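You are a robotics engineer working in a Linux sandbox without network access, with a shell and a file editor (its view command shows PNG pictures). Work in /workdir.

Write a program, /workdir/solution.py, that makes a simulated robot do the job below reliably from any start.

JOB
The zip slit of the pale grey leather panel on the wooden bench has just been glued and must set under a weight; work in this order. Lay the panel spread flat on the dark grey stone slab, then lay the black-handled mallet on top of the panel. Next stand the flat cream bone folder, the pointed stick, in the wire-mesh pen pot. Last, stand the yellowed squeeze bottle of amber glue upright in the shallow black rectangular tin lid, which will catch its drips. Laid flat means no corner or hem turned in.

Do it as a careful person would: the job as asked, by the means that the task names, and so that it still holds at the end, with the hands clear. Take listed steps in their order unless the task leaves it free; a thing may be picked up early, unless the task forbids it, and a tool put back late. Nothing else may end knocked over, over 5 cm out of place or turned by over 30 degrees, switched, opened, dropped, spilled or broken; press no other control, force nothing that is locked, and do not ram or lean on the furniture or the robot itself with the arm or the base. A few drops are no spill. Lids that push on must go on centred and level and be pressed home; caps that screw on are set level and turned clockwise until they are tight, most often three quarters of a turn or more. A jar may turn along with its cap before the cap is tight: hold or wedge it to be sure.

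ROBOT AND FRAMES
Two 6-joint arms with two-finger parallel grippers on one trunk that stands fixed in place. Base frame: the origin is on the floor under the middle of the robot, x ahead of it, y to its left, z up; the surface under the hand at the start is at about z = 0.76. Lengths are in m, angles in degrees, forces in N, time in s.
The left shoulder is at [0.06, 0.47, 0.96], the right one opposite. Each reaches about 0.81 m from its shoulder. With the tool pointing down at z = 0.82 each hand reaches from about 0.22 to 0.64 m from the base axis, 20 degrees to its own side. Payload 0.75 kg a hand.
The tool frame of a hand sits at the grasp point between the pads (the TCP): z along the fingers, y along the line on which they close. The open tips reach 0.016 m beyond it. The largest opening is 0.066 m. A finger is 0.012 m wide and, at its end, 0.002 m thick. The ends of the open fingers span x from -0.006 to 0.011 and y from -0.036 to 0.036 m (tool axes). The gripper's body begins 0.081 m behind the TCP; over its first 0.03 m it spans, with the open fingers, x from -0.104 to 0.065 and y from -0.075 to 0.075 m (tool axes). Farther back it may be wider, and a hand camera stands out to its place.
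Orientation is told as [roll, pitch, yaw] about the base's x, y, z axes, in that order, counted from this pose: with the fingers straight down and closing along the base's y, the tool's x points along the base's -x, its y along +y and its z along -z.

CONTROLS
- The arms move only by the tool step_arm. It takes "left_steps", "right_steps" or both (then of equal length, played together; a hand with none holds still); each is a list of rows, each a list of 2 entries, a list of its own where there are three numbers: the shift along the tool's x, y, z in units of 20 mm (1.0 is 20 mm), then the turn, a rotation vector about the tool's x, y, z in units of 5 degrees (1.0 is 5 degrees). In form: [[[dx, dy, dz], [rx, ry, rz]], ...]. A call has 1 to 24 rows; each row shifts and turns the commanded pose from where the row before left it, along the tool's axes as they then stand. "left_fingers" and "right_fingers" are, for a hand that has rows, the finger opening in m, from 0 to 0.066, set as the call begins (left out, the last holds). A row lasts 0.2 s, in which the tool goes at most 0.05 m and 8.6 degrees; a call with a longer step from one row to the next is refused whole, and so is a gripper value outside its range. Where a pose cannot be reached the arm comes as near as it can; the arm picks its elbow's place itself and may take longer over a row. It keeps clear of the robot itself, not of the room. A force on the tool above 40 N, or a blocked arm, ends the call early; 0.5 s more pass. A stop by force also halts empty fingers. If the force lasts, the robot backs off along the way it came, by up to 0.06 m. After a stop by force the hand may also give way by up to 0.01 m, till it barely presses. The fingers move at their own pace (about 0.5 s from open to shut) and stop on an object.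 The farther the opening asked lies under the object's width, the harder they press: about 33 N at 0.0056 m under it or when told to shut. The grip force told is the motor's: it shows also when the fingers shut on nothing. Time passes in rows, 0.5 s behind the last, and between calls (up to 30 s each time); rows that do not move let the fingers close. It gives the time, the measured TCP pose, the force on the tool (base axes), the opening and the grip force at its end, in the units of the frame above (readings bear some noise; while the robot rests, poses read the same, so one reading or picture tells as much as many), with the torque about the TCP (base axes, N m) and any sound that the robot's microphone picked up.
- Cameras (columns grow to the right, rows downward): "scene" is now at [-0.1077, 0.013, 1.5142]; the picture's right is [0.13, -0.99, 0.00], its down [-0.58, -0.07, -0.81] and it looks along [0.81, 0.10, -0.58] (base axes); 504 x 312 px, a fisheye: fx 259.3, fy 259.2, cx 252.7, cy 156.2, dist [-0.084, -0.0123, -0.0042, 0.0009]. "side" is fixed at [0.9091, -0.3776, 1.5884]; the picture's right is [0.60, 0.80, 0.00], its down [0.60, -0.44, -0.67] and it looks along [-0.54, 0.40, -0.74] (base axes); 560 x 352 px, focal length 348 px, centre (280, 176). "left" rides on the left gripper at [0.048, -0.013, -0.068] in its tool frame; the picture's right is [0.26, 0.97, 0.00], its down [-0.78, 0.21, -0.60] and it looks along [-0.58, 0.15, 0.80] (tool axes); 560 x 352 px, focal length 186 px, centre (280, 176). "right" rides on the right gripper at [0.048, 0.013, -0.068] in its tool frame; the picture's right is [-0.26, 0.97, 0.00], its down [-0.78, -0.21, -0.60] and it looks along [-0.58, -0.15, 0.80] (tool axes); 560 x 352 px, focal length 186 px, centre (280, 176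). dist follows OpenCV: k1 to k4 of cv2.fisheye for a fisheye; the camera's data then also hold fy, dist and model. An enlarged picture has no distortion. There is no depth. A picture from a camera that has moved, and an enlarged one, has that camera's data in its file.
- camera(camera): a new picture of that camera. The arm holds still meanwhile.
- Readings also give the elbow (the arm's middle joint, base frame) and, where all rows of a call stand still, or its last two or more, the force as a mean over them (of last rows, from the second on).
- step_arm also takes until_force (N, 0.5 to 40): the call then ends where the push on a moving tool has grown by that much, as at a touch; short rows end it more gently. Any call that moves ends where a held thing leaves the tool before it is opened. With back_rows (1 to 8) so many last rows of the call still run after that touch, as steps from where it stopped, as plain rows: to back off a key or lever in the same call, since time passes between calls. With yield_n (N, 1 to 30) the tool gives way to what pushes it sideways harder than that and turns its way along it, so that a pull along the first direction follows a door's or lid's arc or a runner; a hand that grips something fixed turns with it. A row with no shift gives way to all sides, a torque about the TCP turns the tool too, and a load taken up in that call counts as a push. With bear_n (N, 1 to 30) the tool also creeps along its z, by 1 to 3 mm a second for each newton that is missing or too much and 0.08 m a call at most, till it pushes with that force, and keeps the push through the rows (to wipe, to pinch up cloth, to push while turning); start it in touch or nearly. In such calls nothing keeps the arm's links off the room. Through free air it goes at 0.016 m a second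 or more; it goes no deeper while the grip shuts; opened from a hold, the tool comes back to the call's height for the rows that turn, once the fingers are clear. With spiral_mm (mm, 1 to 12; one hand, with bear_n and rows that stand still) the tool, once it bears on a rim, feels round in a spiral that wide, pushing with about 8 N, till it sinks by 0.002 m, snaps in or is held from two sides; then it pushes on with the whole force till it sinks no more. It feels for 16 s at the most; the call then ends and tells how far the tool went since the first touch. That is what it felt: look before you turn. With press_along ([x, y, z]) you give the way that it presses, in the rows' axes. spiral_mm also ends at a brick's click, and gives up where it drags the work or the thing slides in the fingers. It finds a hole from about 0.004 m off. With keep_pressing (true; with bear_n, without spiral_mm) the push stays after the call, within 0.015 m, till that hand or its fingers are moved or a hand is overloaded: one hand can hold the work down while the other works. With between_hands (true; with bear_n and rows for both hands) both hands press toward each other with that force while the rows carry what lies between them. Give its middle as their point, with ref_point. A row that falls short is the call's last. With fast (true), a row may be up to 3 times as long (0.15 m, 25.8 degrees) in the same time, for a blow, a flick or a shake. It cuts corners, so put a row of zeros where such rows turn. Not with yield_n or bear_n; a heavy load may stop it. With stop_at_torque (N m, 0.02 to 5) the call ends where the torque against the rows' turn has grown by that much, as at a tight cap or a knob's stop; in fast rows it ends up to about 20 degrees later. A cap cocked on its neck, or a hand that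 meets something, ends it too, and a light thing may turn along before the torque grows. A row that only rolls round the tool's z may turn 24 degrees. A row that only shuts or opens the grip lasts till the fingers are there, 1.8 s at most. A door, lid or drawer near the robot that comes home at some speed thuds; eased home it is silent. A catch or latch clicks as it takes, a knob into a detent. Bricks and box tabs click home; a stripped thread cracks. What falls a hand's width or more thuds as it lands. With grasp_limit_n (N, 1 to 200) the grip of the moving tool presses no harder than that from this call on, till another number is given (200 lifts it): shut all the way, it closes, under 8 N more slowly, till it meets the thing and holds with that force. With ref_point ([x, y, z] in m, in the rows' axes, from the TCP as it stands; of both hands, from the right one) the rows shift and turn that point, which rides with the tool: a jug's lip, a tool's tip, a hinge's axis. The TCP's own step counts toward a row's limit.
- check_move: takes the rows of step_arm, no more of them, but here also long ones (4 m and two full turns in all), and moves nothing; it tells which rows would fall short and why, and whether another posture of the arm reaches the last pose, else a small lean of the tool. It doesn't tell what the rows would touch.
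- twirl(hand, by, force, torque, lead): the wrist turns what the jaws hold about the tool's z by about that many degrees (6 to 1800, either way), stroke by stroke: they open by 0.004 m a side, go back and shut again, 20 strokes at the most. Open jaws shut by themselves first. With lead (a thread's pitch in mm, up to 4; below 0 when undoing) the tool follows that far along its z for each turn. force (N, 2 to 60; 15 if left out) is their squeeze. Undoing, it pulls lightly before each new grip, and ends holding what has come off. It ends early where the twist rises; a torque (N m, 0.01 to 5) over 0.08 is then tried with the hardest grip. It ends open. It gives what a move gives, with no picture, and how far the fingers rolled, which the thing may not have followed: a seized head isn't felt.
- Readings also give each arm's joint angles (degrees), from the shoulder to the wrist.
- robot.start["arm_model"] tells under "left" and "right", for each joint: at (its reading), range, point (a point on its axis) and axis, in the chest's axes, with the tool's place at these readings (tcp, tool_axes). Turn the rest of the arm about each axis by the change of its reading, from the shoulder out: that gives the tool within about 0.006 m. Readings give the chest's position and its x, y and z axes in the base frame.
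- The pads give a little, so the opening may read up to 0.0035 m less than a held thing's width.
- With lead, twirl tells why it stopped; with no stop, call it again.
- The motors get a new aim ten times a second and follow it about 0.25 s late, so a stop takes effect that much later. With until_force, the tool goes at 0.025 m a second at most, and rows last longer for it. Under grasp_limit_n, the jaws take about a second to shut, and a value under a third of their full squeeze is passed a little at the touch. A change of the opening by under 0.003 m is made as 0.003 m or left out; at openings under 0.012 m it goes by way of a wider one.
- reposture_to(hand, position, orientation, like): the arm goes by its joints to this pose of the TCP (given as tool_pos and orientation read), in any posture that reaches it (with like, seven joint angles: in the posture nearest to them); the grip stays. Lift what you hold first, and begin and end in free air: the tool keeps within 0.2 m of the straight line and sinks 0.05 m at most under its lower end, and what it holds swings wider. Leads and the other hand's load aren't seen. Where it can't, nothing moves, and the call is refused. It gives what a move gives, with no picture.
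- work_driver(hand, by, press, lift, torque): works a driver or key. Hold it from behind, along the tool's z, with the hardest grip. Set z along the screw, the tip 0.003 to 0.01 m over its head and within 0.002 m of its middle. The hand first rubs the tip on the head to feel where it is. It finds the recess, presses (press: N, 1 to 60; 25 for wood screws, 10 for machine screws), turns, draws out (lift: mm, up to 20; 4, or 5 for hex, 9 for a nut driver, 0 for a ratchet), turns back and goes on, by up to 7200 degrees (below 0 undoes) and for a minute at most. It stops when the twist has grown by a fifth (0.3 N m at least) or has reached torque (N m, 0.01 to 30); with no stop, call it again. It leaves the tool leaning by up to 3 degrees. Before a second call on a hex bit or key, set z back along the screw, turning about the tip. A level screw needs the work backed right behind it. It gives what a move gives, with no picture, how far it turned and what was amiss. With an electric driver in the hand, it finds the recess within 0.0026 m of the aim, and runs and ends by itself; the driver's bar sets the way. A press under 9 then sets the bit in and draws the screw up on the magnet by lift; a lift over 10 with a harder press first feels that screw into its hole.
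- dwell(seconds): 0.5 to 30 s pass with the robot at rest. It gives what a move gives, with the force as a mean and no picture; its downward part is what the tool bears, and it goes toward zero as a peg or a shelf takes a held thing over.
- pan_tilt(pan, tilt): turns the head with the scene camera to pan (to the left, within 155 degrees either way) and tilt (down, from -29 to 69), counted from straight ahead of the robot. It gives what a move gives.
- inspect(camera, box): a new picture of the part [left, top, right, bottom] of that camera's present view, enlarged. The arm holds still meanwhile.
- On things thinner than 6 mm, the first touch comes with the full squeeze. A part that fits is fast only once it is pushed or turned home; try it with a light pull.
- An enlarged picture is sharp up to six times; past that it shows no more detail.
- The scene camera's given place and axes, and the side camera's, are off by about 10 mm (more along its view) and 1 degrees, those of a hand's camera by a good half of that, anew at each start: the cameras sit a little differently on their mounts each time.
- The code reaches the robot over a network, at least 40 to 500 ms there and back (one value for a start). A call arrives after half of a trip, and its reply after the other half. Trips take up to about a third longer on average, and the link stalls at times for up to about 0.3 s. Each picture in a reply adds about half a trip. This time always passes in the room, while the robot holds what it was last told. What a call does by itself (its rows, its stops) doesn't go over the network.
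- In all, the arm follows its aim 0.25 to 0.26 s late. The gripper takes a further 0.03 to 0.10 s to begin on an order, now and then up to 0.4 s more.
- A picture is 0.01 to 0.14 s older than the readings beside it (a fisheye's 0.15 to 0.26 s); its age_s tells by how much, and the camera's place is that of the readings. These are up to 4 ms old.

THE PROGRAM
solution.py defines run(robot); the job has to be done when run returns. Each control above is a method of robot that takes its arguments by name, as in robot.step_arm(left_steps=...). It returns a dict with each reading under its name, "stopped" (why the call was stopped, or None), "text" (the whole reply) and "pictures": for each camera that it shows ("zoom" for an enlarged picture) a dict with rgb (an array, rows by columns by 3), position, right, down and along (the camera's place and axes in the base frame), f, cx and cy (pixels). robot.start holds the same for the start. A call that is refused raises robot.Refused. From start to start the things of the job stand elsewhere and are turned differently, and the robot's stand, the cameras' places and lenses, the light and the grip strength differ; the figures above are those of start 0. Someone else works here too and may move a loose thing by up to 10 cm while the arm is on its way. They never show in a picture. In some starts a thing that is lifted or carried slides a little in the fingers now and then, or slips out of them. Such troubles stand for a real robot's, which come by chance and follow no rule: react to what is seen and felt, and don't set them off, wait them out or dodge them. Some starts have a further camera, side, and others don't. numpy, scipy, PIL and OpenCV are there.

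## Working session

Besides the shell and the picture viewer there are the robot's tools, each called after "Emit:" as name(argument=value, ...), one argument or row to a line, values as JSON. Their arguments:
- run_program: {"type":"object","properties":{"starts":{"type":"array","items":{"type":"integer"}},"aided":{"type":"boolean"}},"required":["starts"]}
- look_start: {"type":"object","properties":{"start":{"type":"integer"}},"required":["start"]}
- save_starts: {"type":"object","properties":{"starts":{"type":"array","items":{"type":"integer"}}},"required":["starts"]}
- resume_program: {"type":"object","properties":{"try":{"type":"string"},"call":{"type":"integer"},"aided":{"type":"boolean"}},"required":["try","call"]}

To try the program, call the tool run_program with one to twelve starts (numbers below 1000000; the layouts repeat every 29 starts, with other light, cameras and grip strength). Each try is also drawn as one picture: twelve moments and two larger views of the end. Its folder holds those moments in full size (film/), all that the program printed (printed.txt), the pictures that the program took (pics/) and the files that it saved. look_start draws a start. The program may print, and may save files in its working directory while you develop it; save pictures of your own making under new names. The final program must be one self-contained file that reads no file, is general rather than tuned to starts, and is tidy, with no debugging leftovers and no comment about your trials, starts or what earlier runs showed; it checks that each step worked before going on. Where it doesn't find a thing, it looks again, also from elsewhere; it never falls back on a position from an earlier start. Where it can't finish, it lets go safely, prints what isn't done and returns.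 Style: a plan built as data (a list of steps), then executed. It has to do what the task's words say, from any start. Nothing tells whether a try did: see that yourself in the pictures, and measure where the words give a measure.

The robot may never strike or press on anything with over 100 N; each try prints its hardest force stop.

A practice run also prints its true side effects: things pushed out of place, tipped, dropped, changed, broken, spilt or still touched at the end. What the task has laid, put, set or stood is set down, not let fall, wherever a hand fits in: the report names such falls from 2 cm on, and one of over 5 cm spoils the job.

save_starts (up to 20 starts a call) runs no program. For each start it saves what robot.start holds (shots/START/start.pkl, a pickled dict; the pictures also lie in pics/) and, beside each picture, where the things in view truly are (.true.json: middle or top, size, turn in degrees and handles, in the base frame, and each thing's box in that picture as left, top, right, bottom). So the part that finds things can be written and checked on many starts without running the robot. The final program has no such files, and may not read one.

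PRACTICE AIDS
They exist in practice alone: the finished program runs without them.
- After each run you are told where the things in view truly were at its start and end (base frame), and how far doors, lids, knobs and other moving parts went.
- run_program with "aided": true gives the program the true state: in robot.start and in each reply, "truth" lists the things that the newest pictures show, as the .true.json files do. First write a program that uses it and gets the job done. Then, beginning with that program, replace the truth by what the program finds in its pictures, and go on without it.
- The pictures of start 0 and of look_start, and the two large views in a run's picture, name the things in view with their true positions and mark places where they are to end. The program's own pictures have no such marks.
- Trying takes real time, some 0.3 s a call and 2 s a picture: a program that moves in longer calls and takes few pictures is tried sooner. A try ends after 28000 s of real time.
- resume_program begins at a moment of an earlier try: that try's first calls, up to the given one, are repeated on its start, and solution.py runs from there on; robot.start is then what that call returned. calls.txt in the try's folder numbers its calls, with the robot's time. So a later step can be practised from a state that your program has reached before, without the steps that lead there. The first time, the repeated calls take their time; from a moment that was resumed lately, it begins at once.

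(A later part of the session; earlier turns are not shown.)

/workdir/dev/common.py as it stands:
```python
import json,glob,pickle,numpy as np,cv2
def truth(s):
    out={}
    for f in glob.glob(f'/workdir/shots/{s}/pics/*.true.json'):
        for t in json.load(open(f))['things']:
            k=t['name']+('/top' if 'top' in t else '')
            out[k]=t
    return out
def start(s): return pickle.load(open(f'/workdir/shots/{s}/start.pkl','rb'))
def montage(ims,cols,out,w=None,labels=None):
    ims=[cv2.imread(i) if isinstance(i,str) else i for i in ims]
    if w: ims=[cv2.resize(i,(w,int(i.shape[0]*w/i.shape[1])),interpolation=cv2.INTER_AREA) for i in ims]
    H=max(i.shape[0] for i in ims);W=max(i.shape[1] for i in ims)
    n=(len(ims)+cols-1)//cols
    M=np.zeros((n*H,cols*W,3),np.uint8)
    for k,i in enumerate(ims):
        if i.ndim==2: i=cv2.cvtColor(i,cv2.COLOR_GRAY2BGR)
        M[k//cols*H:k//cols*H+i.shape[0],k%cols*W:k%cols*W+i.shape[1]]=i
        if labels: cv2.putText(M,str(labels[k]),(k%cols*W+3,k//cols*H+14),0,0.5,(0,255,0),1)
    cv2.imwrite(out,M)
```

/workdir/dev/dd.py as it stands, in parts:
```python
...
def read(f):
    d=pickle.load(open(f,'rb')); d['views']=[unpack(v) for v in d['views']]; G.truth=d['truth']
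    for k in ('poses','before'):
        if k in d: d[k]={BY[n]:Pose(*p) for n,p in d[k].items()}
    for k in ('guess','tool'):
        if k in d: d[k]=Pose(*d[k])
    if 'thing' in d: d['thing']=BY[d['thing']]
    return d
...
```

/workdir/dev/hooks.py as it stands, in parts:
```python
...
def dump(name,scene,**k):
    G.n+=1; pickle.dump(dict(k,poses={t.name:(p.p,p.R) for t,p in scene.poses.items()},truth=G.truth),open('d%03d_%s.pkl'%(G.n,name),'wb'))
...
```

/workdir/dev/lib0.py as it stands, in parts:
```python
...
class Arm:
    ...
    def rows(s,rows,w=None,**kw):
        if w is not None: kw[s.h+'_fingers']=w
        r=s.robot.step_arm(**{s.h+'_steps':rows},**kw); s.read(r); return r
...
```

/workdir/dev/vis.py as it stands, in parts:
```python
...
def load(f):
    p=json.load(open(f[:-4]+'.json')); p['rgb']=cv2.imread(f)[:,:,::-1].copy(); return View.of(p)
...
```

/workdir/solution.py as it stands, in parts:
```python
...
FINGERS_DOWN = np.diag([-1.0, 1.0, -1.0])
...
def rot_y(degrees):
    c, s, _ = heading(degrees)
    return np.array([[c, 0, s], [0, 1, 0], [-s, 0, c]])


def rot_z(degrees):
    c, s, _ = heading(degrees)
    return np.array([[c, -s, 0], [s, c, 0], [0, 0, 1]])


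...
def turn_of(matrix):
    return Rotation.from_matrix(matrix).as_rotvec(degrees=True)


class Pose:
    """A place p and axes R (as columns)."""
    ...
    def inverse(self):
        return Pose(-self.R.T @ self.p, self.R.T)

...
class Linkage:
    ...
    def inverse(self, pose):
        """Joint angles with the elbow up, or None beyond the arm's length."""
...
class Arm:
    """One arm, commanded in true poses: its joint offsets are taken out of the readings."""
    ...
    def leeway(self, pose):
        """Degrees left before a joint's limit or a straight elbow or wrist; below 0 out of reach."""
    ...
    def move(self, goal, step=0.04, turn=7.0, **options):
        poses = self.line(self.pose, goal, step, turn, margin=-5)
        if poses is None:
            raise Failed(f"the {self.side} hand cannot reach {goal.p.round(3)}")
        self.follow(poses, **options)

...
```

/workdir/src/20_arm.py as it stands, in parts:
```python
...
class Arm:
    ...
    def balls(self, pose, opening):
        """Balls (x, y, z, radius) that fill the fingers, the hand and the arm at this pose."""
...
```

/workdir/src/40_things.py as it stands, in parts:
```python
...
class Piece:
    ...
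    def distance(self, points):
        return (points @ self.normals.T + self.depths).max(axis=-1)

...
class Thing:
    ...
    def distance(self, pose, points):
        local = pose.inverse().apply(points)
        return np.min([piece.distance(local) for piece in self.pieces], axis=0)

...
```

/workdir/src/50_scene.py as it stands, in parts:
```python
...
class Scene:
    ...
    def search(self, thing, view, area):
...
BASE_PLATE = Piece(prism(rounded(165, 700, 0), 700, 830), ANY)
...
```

Emit:
run_program(
  starts=[0,8,21,14,2,13],
  aided=true,
)

```text
start 0: the program ran to its end; ended at 391 s after 251 calls; force stops 0; side effects: none; picture: runs/018_start0/film.png
truly, at the start (base frame, m): bag panel in work middle [0.28, -0.117, 0.761], its own corners [[0.191, -0.034, 0.761], [0.222, -0.223, 0.762], [0.353, -0.202, 0.761], [0.322, -0.013, 0.761]], 100% lying open; granite slab top [0.301, 0.117, 0.789], turned -86.0 degrees; two-faced mallet middle [0.694, 0.076, 0.772], turned 67.0 degrees; blunt bone folder middle [0.251, 0.302, 0.763], turned -138.0 degrees; pen pot top [0.446, 0.379, 0.764], turned 83.0 degrees; used glue bottle middle [0.645, 0.251, 0.819], turned 134.0 degrees; ink pad lid top [0.535, -0.123, 0.764], turned -34.0 degrees; pen pot middle [0.446, 0.379, 0.809], turned 83.0 degrees; nozzle cap of the used glue bottle middle [0.645, 0.251, 0.898], turned 134.0 degrees; granite slab middle [0.301, 0.117, 0.775], turned -86.0 degrees; pad of work tickets middle [0.63, 0.385, 0.763], turned -84.0 degrees; pencil middle [0.58, 0.56, 0.764], turned -80.0 degrees; rubber stamp middle [0.67, 0.56, 0.799], turned -85.0 degrees; lift-off lid of the ink pad middle [0.535, -0.123, 0.765], turned -34.0 degrees; ink pad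 middle [0.754, 0.56, 0.767], turned -90.0 degrees
truly, at the end (base frame, m): bag panel in work middle [0.308, 0.124, 0.791], its own corners [[0.235, 0.22, 0.795], [0.234, 0.028, 0.791], [0.366, 0.028, 0.791], [0.365, 0.219, 0.792]], 100% lying open; granite slab top [0.301, 0.117, 0.789], turned -86.0 degrees; two-faced mallet middle [0.29, 0.076, 0.803], turned -8.0 degrees; blunt bone folder middle [0.342, 0.33, 0.763], turned -145.0 degrees; pen pot top [0.446, 0.379, 0.764], turned 83.0 degrees; used glue bottle middle [0.645, 0.251, 0.819], turned 134.0 degrees; ink pad lid top [0.535, -0.123, 0.764], turned -34.0 degrees; lid of the glue pot middle [0.36, -0.65, 0.818], turned -90.0 degrees; glue brush middle [0.335, -0.576, 0.765], turned -87.0 degrees; glue pot middle [0.36, -0.65, 0.791], turned -90.0 degrees; nozzle cap of the new glue bottle middle [0.5, -0.65, 0.898], turned -70.0 degrees; pen pot middle [0.446, 0.379, 0.809], turned 83.0 degrees; steel star stamp middle [0.33, -0.719, 0.767], turned -90.0 degrees; new glue bottle middle [0.5, -0.65, 0.819], turned -70.0 degrees; crepe rubber block middle [0.54, -0.57, 0.769], turned -70.0 degrees; pencil middle [0.58, 0.56, 0.764], turned -80.0 degrees
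While trying to bring the panel onto the slab: the slab is no longer where it was.
While trying to stand the bone folder in the pen pot: stopped in row 8 (left hand): the held thing left the tool.
While trying to stand the bone folder in the pen pot: the folder is out of reach.
While trying to stand the bone folder in the pen pot: the folder is out of reach.
While trying to stand the bone folder in the pen pot: the folder is out of reach.
While trying to stand the bone folder in the pen pot: the folder is out of reach.
While trying to stand the bone folder in the pen pot: the folder is out of reach.
Not done: spread the panel flat on the slab; stand the bone folder in the pen pot; stand the glue bottle in the tin lid.

start 8: the program ran to its end; ended at 341 s after 358 calls; force stops 0; side effects: none; picture: runs/018_start8/film.png
truly, at the start (base frame, m): bag panel in work middle [0.33, -0.317, 0.761], its own corners [[0.241, -0.234, 0.761], [0.272, -0.423, 0.762], [0.403, -0.402, 0.761], [0.372, -0.213, 0.761]], 100% lying open; granite slab top [0.349, -0.057, 0.789], turned -55.0 degrees; two-faced mallet middle [0.744, -0.24, 0.772], turned 42.0 degrees; blunt bone folder middle [0.357, 0.139, 0.763], turned 4.0 degrees; pen pot top [0.547, 0.128, 0.764], turned -98.0 degrees; used glue bottle middle [0.683, 0.004, 0.819], turned 128.0 degrees; ink pad lid top [0.465, -0.33, 0.764], turned -90.0 degrees; granite slab middle [0.349, -0.057, 0.775], turned -55.0 degrees; pen pot middle [0.547, 0.128, 0.809], turned -98.0 degrees; nozzle cap of the used glue bottle middle [0.683, 0.004, 0.898], turned 128.0 degrees; lift-off lid of the ink pad middle [0.465, -0.33, 0.765], turned -90.0 degrees; pad of work tickets middle [0.68, 0.185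, 0.763], turned -84.0 degrees
truly, at the end (base frame, m): bag panel in work middle [0.358, -0.047, 0.791], its own corners [[0.244, -0.008, 0.792], [0.35, -0.168, 0.791], [0.46, -0.094, 0.791], [0.352, 0.065, 0.791]], 100% lying open; granite slab top [0.349, -0.057, 0.789], turned -55.0 degrees; two-faced mallet middle [0.354, -0.093, 0.803], turned 5.0 degrees; blunt bone folder middle [0.562, 0.107, 0.836], turned 116.0 degrees; pen pot top [0.548, 0.127, 0.764], turned -99.0 degrees; used glue bottle middle [0.466, -0.331, 0.823], turned -168.0 degrees; ink pad lid top [0.465, -0.33, 0.764], turned -90.0 degrees; nozzle cap of the used glue bottle middle [0.466, -0.331, 0.901], turned -168.0 degrees; lift-off lid of the ink pad middle [0.465, -0.33, 0.765], turned -90.0 degrees; glue brush middle [0.385, -0.776, 0.765], turned -87.0 degrees; lid of the glue pot middle [0.41, -0.85, 0.818], turned -90.0 degrees
truly, parts that move: drying fan vanes turns from 0 (shut) to 180 (open) degrees: 0 at the start, 0 to 0 on the way, 0 at the end
While trying to lay the mallet on the panel: the mallet is not in the right hand.
While trying to lay the mallet on the panel: the mallet is not in the right hand.
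While trying to lay the mallet on the panel: the mallet is not in the right hand.
The job is done.

start 21: the program ran to its end; ended at 472 s after 355 calls; force stops 0; side effects: none; picture: runs/018_start21/film.png
truly, at the start (base frame, m): bag panel in work middle [0.28, -0.317, 0.761], its own corners [[0.191, -0.234, 0.761], [0.222, -0.423, 0.762], [0.353, -0.402, 0.761], [0.322, -0.213, 0.761]], 100% lying open; granite slab top [0.337, -0.088, 0.789], turned 86.0 degrees; two-faced mallet middle [0.762, -0.171, 0.772], turned 93.0 degrees; blunt bone folder middle [0.261, 0.107, 0.763], turned -31.0 degrees; pen pot top [0.43, 0.16, 0.764], turned 154.0 degrees; used glue bottle middle [0.511, 0.044, 0.819], turned -106.0 degrees; ink pad lid top [0.403, -0.43, 0.764], turned -96.0 degrees; nozzle cap of the used glue bottle middle [0.511, 0.044, 0.898], turned -106.0 degrees; pen pot middle [0.43, 0.16, 0.809], turned 154.0 degrees; lift-off lid of the ink pad middle [0.403, -0.43, 0.765], turned -96.0 degrees; granite slab middle [0.337, -0.088, 0.775], turned 86.0 degrees; pad of work tickets middle [0.63, 0.185, 0.763], turned -84.0 degrees
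truly, at the end (base frame, m): bag panel in work middle [0.348, -0.09, 0.791], its own corners [[0.282, 0.011, 0.795], [0.266, -0.18, 0.791], [0.398, -0.19, 0.791], [0.412, 0.001, 0.791]], 100% lying open; granite slab top [0.337, -0.088, 0.789], turned 86.0 degrees; two-faced mallet middle [0.326, -0.137, 0.803], turned -14.0 degrees; blunt bone folder middle [0.261, 0.107, 0.763], turned -31.0 degrees; used glue bottle middle [0.511, 0.044, 0.819], turned -106.0 degrees; ink pad lid top [0.403, -0.43, 0.764], turned -96.0 degrees; lift-off lid of the ink pad middle [0.403, -0.43, 0.765], turned -96.0 degrees; glue brush middle [0.335, -0.776, 0.765], turned -87.0 degrees; lid of the glue pot middle [0.36, -0.85, 0.818], turned -90.0 degrees; glue pot middle [0.36, -0.85, 0.791], turned -90.0 degrees
truly, parts that move: drying fan vanes turns from 0 (shut) to 180 (open) degrees: 0 at the start, 0 to 0 on the way, 0 at the end; drying fan speed dial turns from 0 (shut) to 120 (open) degrees: 0 at the start, 0 to 0 on the way, 0 at the end
While trying to stand the bone folder in the pen pot: the folder is not in the left hand.
While trying to stand the bone folder in the pen pot: the folder is not in the left hand.
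While trying to stand the bone folder in the pen pot: the folder is not in the left hand.
While trying to stand the bone folder in the pen pot: the folder is not in the left hand.
While trying to stand the bone folder in the pen pot: the folder is not in the left hand.
While trying to stand the bone folder in the pen pot: the folder is not in the left hand.
Not done: stand the bone folder in the pen pot; stand the glue bottle in the tin lid.

start 14: the program ran to its end; ended at 252 s after 275 calls; force stops 0; side effects: none; picture: runs/018_start14/film.png
truly, at the start (base frame, m): bag panel in work middle [0.33, -0.217, 0.761], its own corners [[0.241, -0.134, 0.761], [0.272, -0.323, 0.762], [0.403, -0.302, 0.761], [0.372, -0.113, 0.761]], 100% lying open; granite slab top [0.401, 0.009, 0.789], turned -88.0 degrees; two-faced mallet middle [0.678, -0.161, 0.772], turned 14.0 degrees; blunt bone folder middle [0.331, 0.145, 0.763], turned 7.0 degrees; pen pot top [0.524, 0.27, 0.764], turned 180.0 degrees; used glue bottle middle [0.612, 0.051, 0.819], turned 10.0 degrees; ink pad lid top [0.464, -0.193, 0.764], turned -89.0 degrees; lift-off lid of the ink pad middle [0.464, -0.193, 0.765], turned -89.0 degrees; granite slab middle [0.401, 0.009, 0.775], turned -88.0 degrees; nozzle cap of the used glue bottle middle [0.612, 0.051, 0.898], turned 10.0 degrees; pen pot middle [0.524, 0.27, 0.809], turned 180.0 degrees
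truly, at the end (base frame, m): bag panel in work middle [0.405, 0.009, 0.791], its own corners [[0.332, 0.106, 0.796], [0.329, -0.086, 0.791], [0.462, -0.087, 0.791], [0.463, 0.105, 0.792]], 100% lying open; granite slab top [0.401, 0.009, 0.789], turned -88.0 degrees; two-faced mallet middle [0.386, -0.032, 0.803], turned -9.0 degrees; blunt bone folder middle [0.531, 0.264, 0.827], turned 127.0 degrees; pen pot top [0.524, 0.27, 0.764], turned 180.0 degrees; used glue bottle middle [0.467, -0.19, 0.823], turned -67.0 degrees; ink pad lid top [0.464, -0.193, 0.764], turned -89.0 degrees; glue brush middle [0.385, -0.676, 0.765], turned -87.0 degrees; lid of the glue pot middle [0.41, -0.75, 0.818], turned -90.0 degrees; glue pot middle [0.41, -0.75, 0.791], turned -90.0 degrees; nozzle cap of the used glue bottle middle [0.467, -0.19, 0.901], turned -67.0 degrees; nozzle cap of the new glue bottle middle [0.55, -0.75, 0.898], turned -70.0 degrees; pen pot middle [0.524, 0.27, 0.809], turned 180.0 degrees; steel star stamp middle [0.38, -0.819, 0.767], turned -90.0 degrees
The job is done.

start 2: the program ran to its end; ended at 330 s after 308 calls; force stops 0; side effects: none; picture: runs/018_start2/film.png
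truly, at the start (base frame, m): bag panel in work middle [0.33, -0.367, 0.761], its own corners [[0.241, -0.284, 0.761], [0.272, -0.473, 0.762], [0.403, -0.452, 0.761], [0.372, -0.263, 0.761]], 100% lying open; granite slab top [0.399, -0.026, 0.789], turned 106.0 degrees; two-faced mallet middle [0.729, -0.295, 0.772], turned 97.0 degrees; blunt bone folder middle [0.303, 0.179, 0.763], turned 25.0 degrees; pen pot top [0.518, 0.162, 0.764], turned -162.0 degrees; used glue bottle middle [0.618, -0.136, 0.819], turned 174.0 degrees; ink pad lid top [0.465, -0.38, 0.764], turned -90.0 degrees; granite slab middle [0.399, -0.026, 0.775], turned 106.0 degrees; pen pot middle [0.518, 0.162, 0.809], turned -162.0 degrees; lift-off lid of the ink pad middle [0.465, -0.38, 0.765], turned -90.0 degrees; nozzle cap of the used glue bottle middle [0.618, -0.136, 0.898], turned 174.0 degrees; pad of work tickets middle [0.68, 0.135, 0.763], turned -84.0 degrees
truly, at the end (base frame, m): bag panel in work middle [0.407, -0.022, 0.791], its own corners [[0.312, 0.052, 0.791], [0.36, -0.134, 0.791], [0.488, -0.099, 0.791], [0.436, 0.086, 0.791]], 100% lying open; granite slab top [0.399, -0.026, 0.789], turned 106.0 degrees; two-faced mallet middle [0.404, 0.019, 0.803], turned 175.0 degrees; blunt bone folder middle [0.521, 0.153, 0.827], turned 104.0 degrees; pen pot top [0.518, 0.162, 0.764], turned -162.0 degrees; used glue bottle middle [0.463, -0.381, 0.823], turned 111.0 degrees; ink pad lid top [0.465, -0.38, 0.764], turned -90.0 degrees; nozzle cap of the used glue bottle middle [0.463, -0.381, 0.901], turned 111.0 degrees; lift-off lid of the ink pad middle [0.465, -0.38, 0.765], turned -90.0 degrees
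truly, parts that move: drying fan vanes turns from 0 (shut) to 180 (open) degrees: 0 at the start, 0 to 0 on the way, 0 at the end
While trying to lay the mallet on the panel: stopped in row 4 (right hand): the held thing left the tool.
The job is done.

start 13: the program ran to its end; ended at 300 s after 322 calls; force stops 0; side effects: none; picture: runs/018_start13/film.png
truly, at the start (base frame, m): bag panel in work middle [0.33, -0.267, 0.761], its own corners [[0.241, -0.184, 0.761], [0.272, -0.373, 0.762], [0.403, -0.352, 0.761], [0.372, -0.163, 0.761]], 100% lying open; granite slab top [0.42, 0.022, 0.789], turned 88.0 degrees; two-faced mallet middle [0.631, -0.142, 0.772], turned 172.0 degrees; blunt bone folder middle [0.34, 0.301, 0.763], turned -115.0 degrees; pen pot top [0.52, 0.219, 0.764], turned -41.0 degrees; used glue bottle middle [0.662, 0.107, 0.819], turned -78.0 degrees; ink pad lid top [0.555, -0.366, 0.764], turned 136.0 degrees; granite slab middle [0.42, 0.022, 0.775], turned 88.0 degrees; pen pot middle [0.52, 0.219, 0.809], turned -41.0 degrees; nozzle cap of the used glue bottle middle [0.662, 0.107, 0.898], turned -78.0 degrees; lift-off lid of the ink pad middle [0.555, -0.366, 0.765], turned 136.0 degrees; pad of work tickets middle [0.68, 0.235, 0.763], turned -84.0 degrees
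truly, at the end (base frame, m): bag panel in work middle [0.431, 0.015, 0.791], its own corners [[0.37, 0.119, 0.791], [0.347, -0.072, 0.791], [0.479, -0.086, 0.791], [0.498, 0.105, 0.791]], 100% lying open; granite slab top [0.42, 0.022, 0.789], turned 88.0 degrees; two-faced mallet middle [0.411, 0.061, 0.803], turned -166.0 degrees; blunt bone folder middle [0.537, 0.201, 0.836], turned 136.0 degrees; used glue bottle middle [0.556, -0.374, 0.823], turned 150.0 degrees; ink pad lid top [0.555, -0.366, 0.764], turned 136.0 degrees; nozzle cap of the used glue bottle middle [0.556, -0.374, 0.901], turned 150.0 degrees; glue brush middle [0.385, -0.726, 0.765], turned -87.0 degrees; lid of the glue pot middle [0.41, -0.8, 0.818], turned -90.0 degrees; glue pot middle [0.41, -0.8, 0.791], turned -90.0 degrees; lift-off lid of the ink pad middle [0.555, -0.366, 0.765], turned 136.0 degrees
The job is done.
```

```bash
cd /workdir; cp runs/018_*/*.npy dev/cal/; for s in 0 8 21 2 13; do echo $s $(grep grain runs/018_start$s/log.txt | awk '{print $3}' | tr '\n' ' ') $(grep ' cal ' runs/018_start$s/log.txt); done; sed -n '/STEP stand the bone/,$p' runs/018_start21/log.txt | sed -n '9,14p' | cut -c1-150; echo;  sed -n '/STEP lay the mallet/,/STEP stand/p' runs/018_start8/log.txt | grep -B4 'fingers.*w\(0.0\|13..\)$' | grep -v mv | cut -c1-150; ls runs/018_start21/s*shut* runs/018_start8/s*shut* | tr '\n' ' '
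```

```text
0 183 241 113 135 192 244 96 100 181 250 45 cal [ 6.9 -7.4 -15.5 0.7 0.2 0.2] [-0.4 -0. 0. 1.1 -0. -0.5] [ 0.8 0.3 -0.2 -2.5 -0.1 1.1]
8 200 161 139 102 198 174 62 76 181 206 41 cal [ 2. -2.7 3.4 -0.6 1. 0.9] [ 0.2 -0.3 0.3 -1.1 0.1 -0.9] [ 0.3 0.6 -0.8 -1.6 1.8 -3.8]
21 182 201 99 113 193 228 84 94 171 202 51 cal [13.8 3.1 15.6 0. 0. -0.5] [ 0.1 -0.1 0.1 -0. -0.1 2.8] [-0.3 0.2 -0.2 1.4 -0.7 1.3]
2 167 137 125 74 196 173 78 61 183 160 47 cal [-12.6 -2.6 5.7 0.6 0.7 -0.4] [ 0.2 -0.4 0.8 -0.1 0.4 1.4] [ 0.5 0.1 -0.1 -0.7 0.7 -1.6]
13 146 175 115 91 168 184 60 84 128 188 39 cal [ 7.6 -5.6 2.9 0.7 -0.5 -0.9] [ 1. -0.1 -0.1 -2.5 -0.2 -3.1] [ 0.7 0.8 -0.9 -2.3 0.2 -2.7]
320   fit#58 folder 2  0.89 [263. 109. 760.] -31 err [2.3 1.8 0.5] 0.2 tilt 0/0
322    ! left hand out of reach, approached as far as the arm can: row 2 (row 2: the arm would meet the robot's body; short by 0.009 m and 0.0 degrees
322    mv 2 l [216.2 137.5 797.3] F[ 1. -2.  5.] w34.0 off [ 1.  -0.   9.3] 0.5 e115
323    ! left hand out of reach, approached as far as the arm can: row 1 (row 1: the arm would meet the robot's body; short by 0.004 m and 0.0 degrees
323    mv 5 l [215.8 137.4 796.6] F[ 0. -3.  5.] w34.0 off [ 0.6 -0.1 16.6] 0.4 e116
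326    mv 11 l [215.6 138.2 796. ] F[-1. -2.  5.] w34.0 off [ 0.4  0.7 20. ] 0.4 e116

171   fit#46 mallet 2  0.86 [ 733. -250.  760.] 128 err [-2.5 -2.8 -0. ] -0.1 tilt 0/2
176   fingers r [ 686.4 -206.3  785.8] F[-17.  -9.   6.] w30.0 -> r [ 687.2 -205.6  785.8] F[-16.  -8.   6.] w13.2
--
197   fit#57 mallet 2  0.85 [ 722. -257.  760.] 124 err [-2.8 -3.9 -0. ] -0.5 tilt 0/2
202   fingers r [ 682.2 -211.9  785.3] F[-19. -10.   5.] w30.0 -> r [ 682.4 -212.   785. ] F[-9. -3.  6.] w13.7
--
221   fit#68 mallet 2  0.89 [ 696. -271.  760.] 119 err [-2.2 -3.4 -0. ] -0.1 tilt 0/2
226   fingers r [ 663.8 -225.6  785.5] F[-20. -10.   6.] w30.0 -> r [ 664.4 -225.   785.1] F[-8. -2.  4.] w13.4
runs/018_start21/s07_shut.png runs/018_start21/s20_shut.png runs/018_start21/s31_shut.png runs/018_start21/s37_shut.png runs/018_start21/s43_shut.png runs/018_start21/s49_shut.png runs/018_start21/s55_shut.png runs/018_start21/s61_shut.png runs/018_start8/s07_shut.png runs/018_start8/s20_shut.png runs/018_start8/s26_shut.png runs/018_start8/s32_shut.png runs/018_start8/s38_shut.png runs/018_start8/s49_shut.png runs/018_start8/s60_shut.png 
```

```bash
cd /workdir && sed -n '/STEP lay the mallet/,/STEP stand/p' runs/018_start8/log.txt | grep -A4 'fingers' | grep -v fit# | head -22| sed 's/fingers r.*->/fingers/' | cut -c1-130; grep -h -m1 'would meet' runs/018_start21/log.txt | cut -c1-300; grep -c 'would meet' runs/018_*/log.txt; python - <<'E'
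import sys; sys.path.insert(0,'dev')
from common import *
montage(['runs/018_start21/s31_shut.png','runs/018_start8/s20_shut.png','runs/018_start8/s26_shut.png','start0/pics/000_side.png'],2,'dev/v.png',560)
E
```

```text
146   fingers r [ 694.  -202.2  785.8] F[-15. -10.   6.] w12.9
149    ! stopped in row 7 (right hand): the held thing left the tool; the commanded pose is now the measured one
160    mv 27 r [ 246.3 -499.7 1050.7] F[11.  0.  4.] w0.0 off [-3.7  0.3  0.7] 1.2 e122
--
176   fingers r [ 687.2 -205.6  785.8] F[-16.  -8.   6.] w13.2
179    ! stopped in row 8 (right hand): the held thing left the tool; the commanded pose is now the measured one
187    mv 25 r [ 244.9 -500.  1051. ] F[12. -0.  4.] w0.0 off [-5.1 -0.   1. ] 1.1 e122
--
202   fingers r [ 682.4 -212.   785. ] F[-9. -3.  6.] w13.7
205    ! stopped in row 12 (right hand): the held thing left the tool; the commanded pose is now the measured one
211    mv 24 r [ 244.  -498.3 1051.5] F[12. -0.  4.] w0.0 off [-6.   1.7  1.5] 1.1 e122
--
226   fingers r [ 664.4 -225.   785.1] F[-8. -2.  4.] w13.4
230    mv 4 r [ 630.3 -237.4  802.9] F[ 14.   6. -14.] w13.4 off [ -8.1  -2.4 -11.8] 2.1 e76
231    mv 2 r [ 633.3 -234.7  810.3] F[  0.   2. -12.] w13.4 off [-5.   0.4 -4.3] 0.9 e76
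231   HELD mallet before: err [-2.7 -5.5  0.3] -1.1 tilt 1/2 after: err [-3.6 -4.6  0.7] -1.0 tilt 2/2 w13.4
--
248   fingers r [342.9 -40.2 818.3] F[-3. -7.  4.] w30.5
249    mv 4 r [317.  -46.2 856.1] F[ 6. 12. -8.] w30.5 off [ 1.4 -7.  -3.8] 0.9 e86
253    mv 18 r [ 247.  -502.2 1050.8] F[-6.  4. -8.] w30.5 off [-3.  -2.2  0.8] 2.3 e121
322    ! left hand out of reach, approached as far as the arm can: row 2 (row 2: the arm would meet the robot's body; short by 0.009 m and 0.0 degrees)
runs/018_start0/log.txt:0
runs/018_start13/log.txt:0
runs/018_start14/log.txt:0
runs/018_start2/log.txt:0
runs/018_start21/log.txt:12
runs/018_start8/log.txt:0
```

View /workdir/dev/v.png

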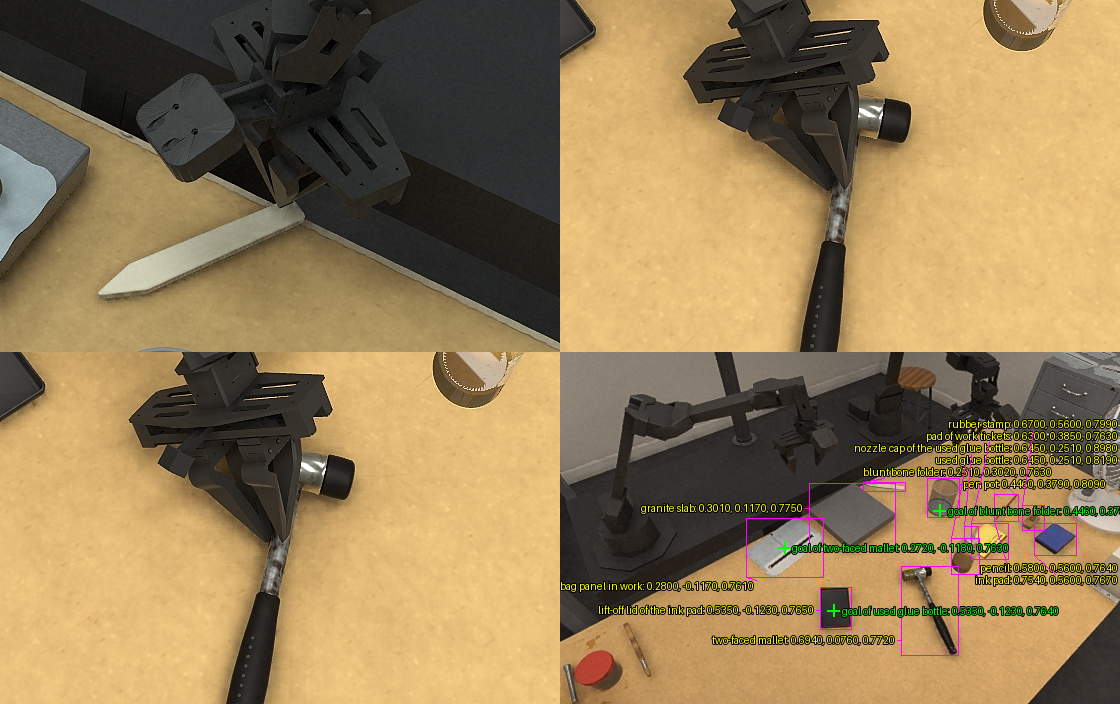

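```bash
cd /workdir && grep -E 'slab 2' runs/018_*/log.txt | cut -c6-130; grep -E 'fit.*panel 1' runs/018_start0/log.txt | sed -n '2,4p;$p' | cut -c1-140; for s in 0 2; do grep -B40 'left the tool' runs/018_start$s/log.txt | grep -E 'fingers|mv|left the' | tail -4 | sed 's/fingers.*->/fingers/' | cut -c1-100; grep -A1 'left the tool' runs/018_start$s/log.txt | tail -1 | cut -c1-100; done; echo; grep -E 'lid|HELD|fingers' runs/018_start13/log.txt | tail -6 | cut -c1-150; for s in 0 8 21 14 2 13; do grep -E 'fit.*panel 1' runs/018_start$s/log.txt | grep ' 790' | head -1 | cut -c1-140; done
```

```text
018_start0/log.txt:74   fit#12 slab 2  0.77 [314. 118. 760.] 4 err [12.6  0.6  0.3] -0.4 tilt 0/0
018_start0/log.txt:100   fit#24 slab 2  0.75 [301. 117. 760.] 4 err [-0.5 -0.5  0.3] -0.3 tilt 0/0
018_start13/log.txt:63   fit#12 slab 2  0.84 [423.  21. 760.] -2 err [ 2.6 -0.8  0.3] -0.1 tilt 0/0
018_start14/log.txt:29   fit#12 slab 2  0.90 [400.  11. 760.] 2 err [-0.6  2.4  0.2] 0.0 tilt 0/0
018_start2/log.txt:72   fit#12 slab 2  0.86 [396. -24. 760.] 16 err [-3.3  1.7  0.2] -0.1 tilt 0/0
018_start21/log.txt:82   fit#12 slab 2  0.86 [339. -88. 760.] 86 err [1.6 0.4 0.3] 0.4 tilt 0/0
018_start8/log.txt:65   fit#12 slab 2  0.83 [347. -59. 760.] 35 err [-2.4 -1.9  0.3] -0.2 tilt 0/0
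84   fit#14 panel 1  0.80 [ 269. -118.  760.] 99 err [-2.9 -1.5  0. ] 0.3 top 0.762 open 1.0 cz [761 761 761 761]
141   fit#26 panel 1  0.00 [ 263. -129.  760.] 101 err [ -37.  -247.6  -30. ] 8.9 top 0.796 open 1.0 cz [791 791 791 791]
141   fit#32 panel 1  0.97 [297. 120. 790.] 92 err [-3.4  0.2  0. ] 0.2 top 0.796 open 1.0 cz [791 791 791 791]
196   fit#52 panel 1  0.98 [299. 125. 790.] 90 err [-2.8  0.6 -0. ] 0.1 top 0.799 open 1.0 cz [795 791 791 792]
215   fingers l [341.2 417.9 776.1] F[-1. -2. 14.] w17.2
217    mv 4 l [339.9 419.2 803.5] F[ -2.   1. -10.] w17.2 off [-1.3  0.8 -2.5] 0.5 e134
218    mv 1 l [340.6 417.6 805.9] F[ 2. -2. -9.] w17.2 off [-0.6 -0.8 -0.1] 0.3 e134
224    ! stopped in row 8 (left hand): the held thing left the tool; the commanded pose is now the m
224    mv 23 l [359.7 342.3 886. ] F[ 1. -0. -0.] w0.0 off [-110.7  -52.5 -129.2] 56.3 e127
175    mv 3 r [ 666.8 -298.6  784.1] F[-26.  -7.   3.] w30.0 off [-0.6  1.2 -0.4] 0.3 e56
176    mv 2 r [ 668.7 -298.3  781.6] F[-24.  -6.   5.] w30.0 off [-0.   0.8  0.8] 0.3 e55
178   fingers r [ 669.1 -298.2  781.4] F[-11.  -2.   4.] w13.6
181    ! stopped in row 4 (right hand): the held thing left the tool; the commanded pose is now the 
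181    mv 4 r [ 652.8 -301.5  806.9] F[ 2.  0. -1.] w0.0 off [-7.8 -1.2 -2.9] 1.6 e62

277   HELD glue bottle before: err [7.8 0.5 1.7] -0.2 tilt 1/1 after: err [ 5.8 -0.9  0.4] -0.1 tilt 3/1 w30.0
277   fit#99 tin lid 1  0.69 [ 564. -370.  760.] 136 err [ 9.  -3.9 -0.2] 0.0 tilt 0/0
284   fit#103 tin lid 2  0.90 [ 560. -366.  760.] 136 err [ 5.2  0.2 -0.2] -0.4 tilt 0/0
284   HELD glue bottle before: err [ 3.1 -3.2 -0.8] 0.4 tilt 1/2 after: err [ 5.9 -1.3 -1.6] 0.4 tilt 4/2 w30.0
290   fingers r [ 560.9 -366.4  882.2] F[-3. -2.  5.] w30.0 -> r [ 560.8 -366.4  881.5] F[-5. -3.  5.] w55.9
300   fit#107 tin lid 1  0.75 [ 558. -364.  760.] 136 err [ 2.8  2.4 -0.2] -0.2 tilt 0/0
141   fit#32 panel 1  0.97 [297. 120. 790.] 92 err [-3.4  0.2  0. ] 0.2 top 0.796 open 1.0 cz [791 791 791 791]
109   fit#20 panel 1  0.95 [340. -64. 790.] 125 err [-4.5 -3.8  0. ] 0.3 top 0.797 open 1.0 cz [791 791 791 791]
242   fit#32 panel 1  0.94 [335. -94. 790.] 86 err [-1.3  0.2  0. ] 0.8 top 0.797 open 1.0 cz [791 791 791 791]
75   fit#14 panel 1  0.00 [ 328. -201.  760.] 99 err [ -74.  -174.1  -30. ] 6.0 top 0.799 open 1.0 cz [791 790 790 791]
124   fit#20 panel 1  0.92 [400. -34. 790.] 112 err [-6.   0.1 -0. ] 0.5 top 0.798 open 1.0 cz [791 791 791 791]
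112   fit#20 panel 1  0.87 [411.   8. 790.] 82 err [-0.6  0.3  0. ] 1.0 top 0.801 open 1.0 cz [791 791 791 791]
```

```bash
cd /workdir && cat > dev/exp12.py <<'E'
import re
def run(robot):
    a=Arm(robot,'left'); out=[]
    a.move(Pose([.38,.2,.95],FINGERS_DOWN))
    for y in (0.138,0.3):
      for yaw in (0,45,90,135,170):
        for pitch in (-30,0,20,35):
          for z in (0.776,0.80):
            R=rot_y(-pitch)@rot_z(-yaw)@FINGERS_DOWN
            P=[Pose([x,y,z],R) for x in np.arange(0.295,0.17,-0.006)]
            if a.leeway(P[0])<0: continue
            st=[a.read]+P; ch=[b.inverse()*c for b,c in zip(st,st[1:])]
            r=robot.check_move(left_steps=[[(c.p/.02).tolist(),(turn_of(c.R)/5).tolist()] for c in ch])
            out.append((y,yaw,pitch,z,r['text']))
    pickle.dump(out,open('chk.pkl','wb')); print(list(r),r['text'][:500])
E
cat src/*.py dev/hooks.py dev/exp12.py > solution.py
```

```text
(no output)
```

Emit:
run_program(
  starts=[21],
)

```text
start 21: the program ran to its end; ended at 29 s after 81 calls; force stops 0; side effects: none; picture: runs/019_start21/film.png
truly, at the start (base frame, m): bag panel in work middle [0.28, -0.317, 0.761], its own corners [[0.191, -0.234, 0.761], [0.222, -0.423, 0.762], [0.353, -0.402, 0.761], [0.322, -0.213, 0.761]], 100% lying open; granite slab top [0.337, -0.088, 0.789], turned 86.0 degrees; two-faced mallet middle [0.762, -0.171, 0.772], turned 93.0 degrees; blunt bone folder middle [0.261, 0.107, 0.763], turned -31.0 degrees; pen pot top [0.43, 0.16, 0.764], turned 154.0 degrees; used glue bottle middle [0.511, 0.044, 0.819], turned -106.0 degrees; ink pad lid top [0.403, -0.43, 0.764], turned -96.0 degrees; nozzle cap of the used glue bottle middle [0.511, 0.044, 0.898], turned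 -106.0 degrees; pen pot middle [0.43, 0.16, 0.809], turned 154.0 degrees; lift-off lid of the ink pad middle [0.403, -0.43, 0.765], turned -96.0 degrees; granite slab middle [0.337, -0.088, 0.775], turned 86.0 degrees; pad of work tickets middle [0.63, 0.185, 0.763], turned -84.0 degrees
truly, at the end (base frame, m): bag panel in work middle [0.28, -0.317, 0.761], its own corners [[0.191, -0.234, 0.761], [0.222, -0.423, 0.762], [0.353, -0.402, 0.761], [0.322, -0.213, 0.761]], 100% lying open; granite slab top [0.337, -0.088, 0.789], turned 86.0 degrees; two-faced mallet middle [0.762, -0.171, 0.772], turned 93.0 degrees; blunt bone folder middle [0.261, 0.107, 0.763], turned -31.0 degrees; pen pot top [0.43, 0.16, 0.764], turned 154.0 degrees; used glue bottle middle [0.511, 0.044, 0.819], turned -106.0 degrees; ink pad lid top [0.403, -0.43, 0.764], turned -96.0 degrees; pen pot middle [0.43, 0.16, 0.809], turned 154.0 degrees; nozzle cap of the used glue bottle middle [0.511, 0.044, 0.898], turned -106.0 degrees; lift-off lid of the ink pad middle [0.403, -0.43, 0.765], turned -96.0 degrees; pad of work tickets middle [0.63, 0.185, 0.763], turned -84.0 degrees; pencil middle [0.58, 0.36, 0.764], turned -80.0 degrees; granite slab middle [0.337, -0.088, 0.775], turned 86.0 degrees; rubber stamp middle [0.67, 0.36, 0.799], turned -85.0 degrees; ink pad middle [0.754, 0.36, 0.767], turned -90.0 degrees
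['stopped', 'text', 'left hand would fall short', 'pictures'] left hand would fall short: row 1, 2, 3, 4, 5, 6, 7, 8, 9, 10, 11, 12, 13, 14, 15, 16, 17, 18, 19, 20, 21 (row 1: the arm would meet the robot's body; short by 0.012 m and 10.0 degrees; no clear posture reaches the last pose from here)
```

```bash
cd /workdir && cat > /tmp/c.py <<'E'
exec(open('/workdir/dev/dd.py').read())
import re
class F: start=start(21)
a=Arm(F,'left'); rows={}
for y,yaw,pitch,z,t in pickle.load(open('runs/019_start21/chk.pkl','rb')):
    m=re.search(r'short: row (\d+)',t); n=int(m.group(1)) if m else 22
    x=0.295-0.006*(n-1.5); P=Pose([x,y,z],rot_y(-pitch)@rot_z(-yaw)@FINGERS_DOWN); b=a.balls(P,0.066); d=BASE_PLATE.distance(b[:,:3])-b[:,3]
    rows.setdefault((y,yaw),[]).append('p%d z%.0f: x%.0f%s c%.0f'%(pitch,z*1000,x*1000,'+' if n==1 else '' if 'body' in t else '?',d.min()*1000))
for k,v in rows.items(): print(k,' | '.join(v))
E
python /tmp/c.py
```

```text
(0.138, 0) p-30 z776: x184 c8 | p-30 z800: x184 c8 | p0 z776: x196 c-0 | p0 z800: x184 c-2 | p20 z776: x244 c-9 | p20 z800: x196 c-4 | p35 z776: x268 c-4 | p35 z800: x220 c-7
(0.138, 45) p-30 z776: x202 c4 | p-30 z800: x208 c10 | p0 z776: x226 c3 | p0 z800: x214 c-1 | p20 z776: x244 c-7 | p20 z800: x244 c4 | p35 z776: x280 c5 | p35 z800: x256 c-4
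(0.138, 90) p-30 z776: x208 c2 | p-30 z800: x208 c2 | p0 z776: x226 c2 | p0 z800: x220 c0 | p20 z776: x268 c-0 | p20 z800: x238 c-1 | p35 z776: x286 c4 | p35 z800: x274 c-8
(0.138, 135) p-30 z776: x202 c4 | p-30 z800: x202 c4 | p0 z776: x226 c3 | p0 z800: x214 c-1 | p20 z776: x256 c-7 | p20 z800: x238 c1 | p35 z776: x298+ c-20 | p35 z800: x268 c-7
(0.138, 170) p-30 z776: x184 c2 | p-30 z800: x184 c2 | p0 z776: x208 c4 | p0 z800: x196 c1 | p20 z776: x226 c-6 | p20 z800: x214 c1 | p35 z776: x298+ c-41 | p35 z800: x298+ c-17
(0.3, 0) p-30 z776: x184 c8 | p-30 z800: x184 c8 | p0 z776: x196 c-0 | p0 z800: x190 c2 | p20 z776: x256 c-3 | p20 z800: x202 c-2 | p35 z776: x268 c-4 | p35 z800: x268 c-4
(0.3, 45) p-30 z776: x208 c10 | p-30 z800: x208 c10 | p0 z776: x232 c9 | p0 z800: x220 c5 | p20 z776: x256 c-4 | p20 z800: x244 c4 | p35 z776: x280 c5 | p35 z800: x268 c-3
(0.3, 90) p-30 z776: x208 c2 | p-30 z800: x208 c2 | p0 z776: x232 c8 | p0 z800: x226 c6 | p20 z776: x268 c-0 | p20 z800: x244 c3 | p35 z776: x286 c4 | p35 z800: x280 c-2
(0.3, 135) p-30 z776: x202 c4 | p-30 z800: x202 c4 | p0 z776: x232 c9 | p0 z800: x220 c5 | p20 z776: x256 c-7 | p20 z800: x244 c4 | p35 z776: x298+ c-20 | p35 z800: x268 c-7
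(0.3, 170) p-30 z776: x184 c2 | p-30 z800: x184 c2 | p0 z776: x208 c4 | p0 z800: x196 c1 | p20 z776: x250 c-6 | p20 z800: x220 c3 | p35 z776: x298+ c-41 | p35 z800: x298+ c-17
```

```bash
cd /workdir && cat > dev/moved.py <<'E'
exec(open('/workdir/dev/dd.py').read())
for r in sorted(glob.glob(sys.argv[1])):
    s=int(r.split('start')[-1]); T=truth(s%29); seen={}
    for f in sorted(glob.glob(r+'/d*.pkl')):
        d=pickle.load(open(f,'rb'))
        for n,t in d['truth'].items():
            if n in T and n not in seen and np.linalg.norm(np.subtract(t['centre'],T[n]['centre']))>0.012 and 'nozzle' not in n: seen[n]=os.path.basename(f)[:-4]+str((100*np.subtract(t['centre'],T[n]['centre'])).round().astype(int))
    print(s,'; '.join(n.split()[1]+' '+v for n,v in seen.items()))
E
python dev/moved.py 'runs/01[248]_*'
```

```text
11 panel d011_survey[ 3 26  3]; mallet d017_mallet[0 0 3]; bone d030_folder[0 0 3]; pot d037_survey[ 0 -1  0]
14 panel d011_survey[ 7 22  3]; mallet d034_survey[-1 -1  0]
25 panel d011_survey[ 7 25  3]; mallet d020_mallet[0 0 2]; bone d058_folder[0 0 3]
4 panel d011_survey[ 2 31  3]; mallet d031_survey[-2 -1  0]; glue d055_panel[-1  2  0]; bone d064_folder[0 0 3]
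14 panel d006_survey[ 7 20  3]; mallet d015_survey[-2 -1  0]; bone d033_folder[0 0 3]; glue d041_bottle[0 0 3]
17 panel d006_survey[ 3 32  3]; mallet d013_mallet[0 0 4]; bone d029_folder[0 0 3]; glue d037_bottle[0 0 3]
25 panel d006_survey[ 7 25  3]; mallet d013_mallet[0 0 3]; bone d021_folder[0 0 3]; glue d029_bottle[0 0 3]
4 panel d011_survey[ 2 30  3]; mallet d015_mallet[0 0 3]; bone d034_folder[0 0 3]; glue d042_bottle[0 0 3]
0 panel d016_survey[ 3 24  3]; bone d016_survey[5 8 0]; mallet d022_mallet[-5  3  4]
13 panel d010_survey[ 9 27  3]; mallet d021_mallet[-1  0  3]; bone d032_folder[0 0 3]; glue d043_bottle[0 0 4]
14 panel d010_survey[ 8 19  3]; mallet d026_mallet[-6 -4  3]; bone d037_folder[0 0 3]; glue d048_bottle[0 0 4]
2 panel d010_survey[ 8 34  3]; mallet d021_survey[-2  0  0]; bone d038_folder[0 0 3]; glue d049_bottle[0 0 3]
21 panel d010_survey[ 6 23  3]; mallet d021_mallet[-6 -7  6]
8 panel d010_survey[ 2 26  3]; mallet d027_survey[-2 -1  0]; bone d050_folder[0 0 3]; glue d061_bottle[0 0 4]
```

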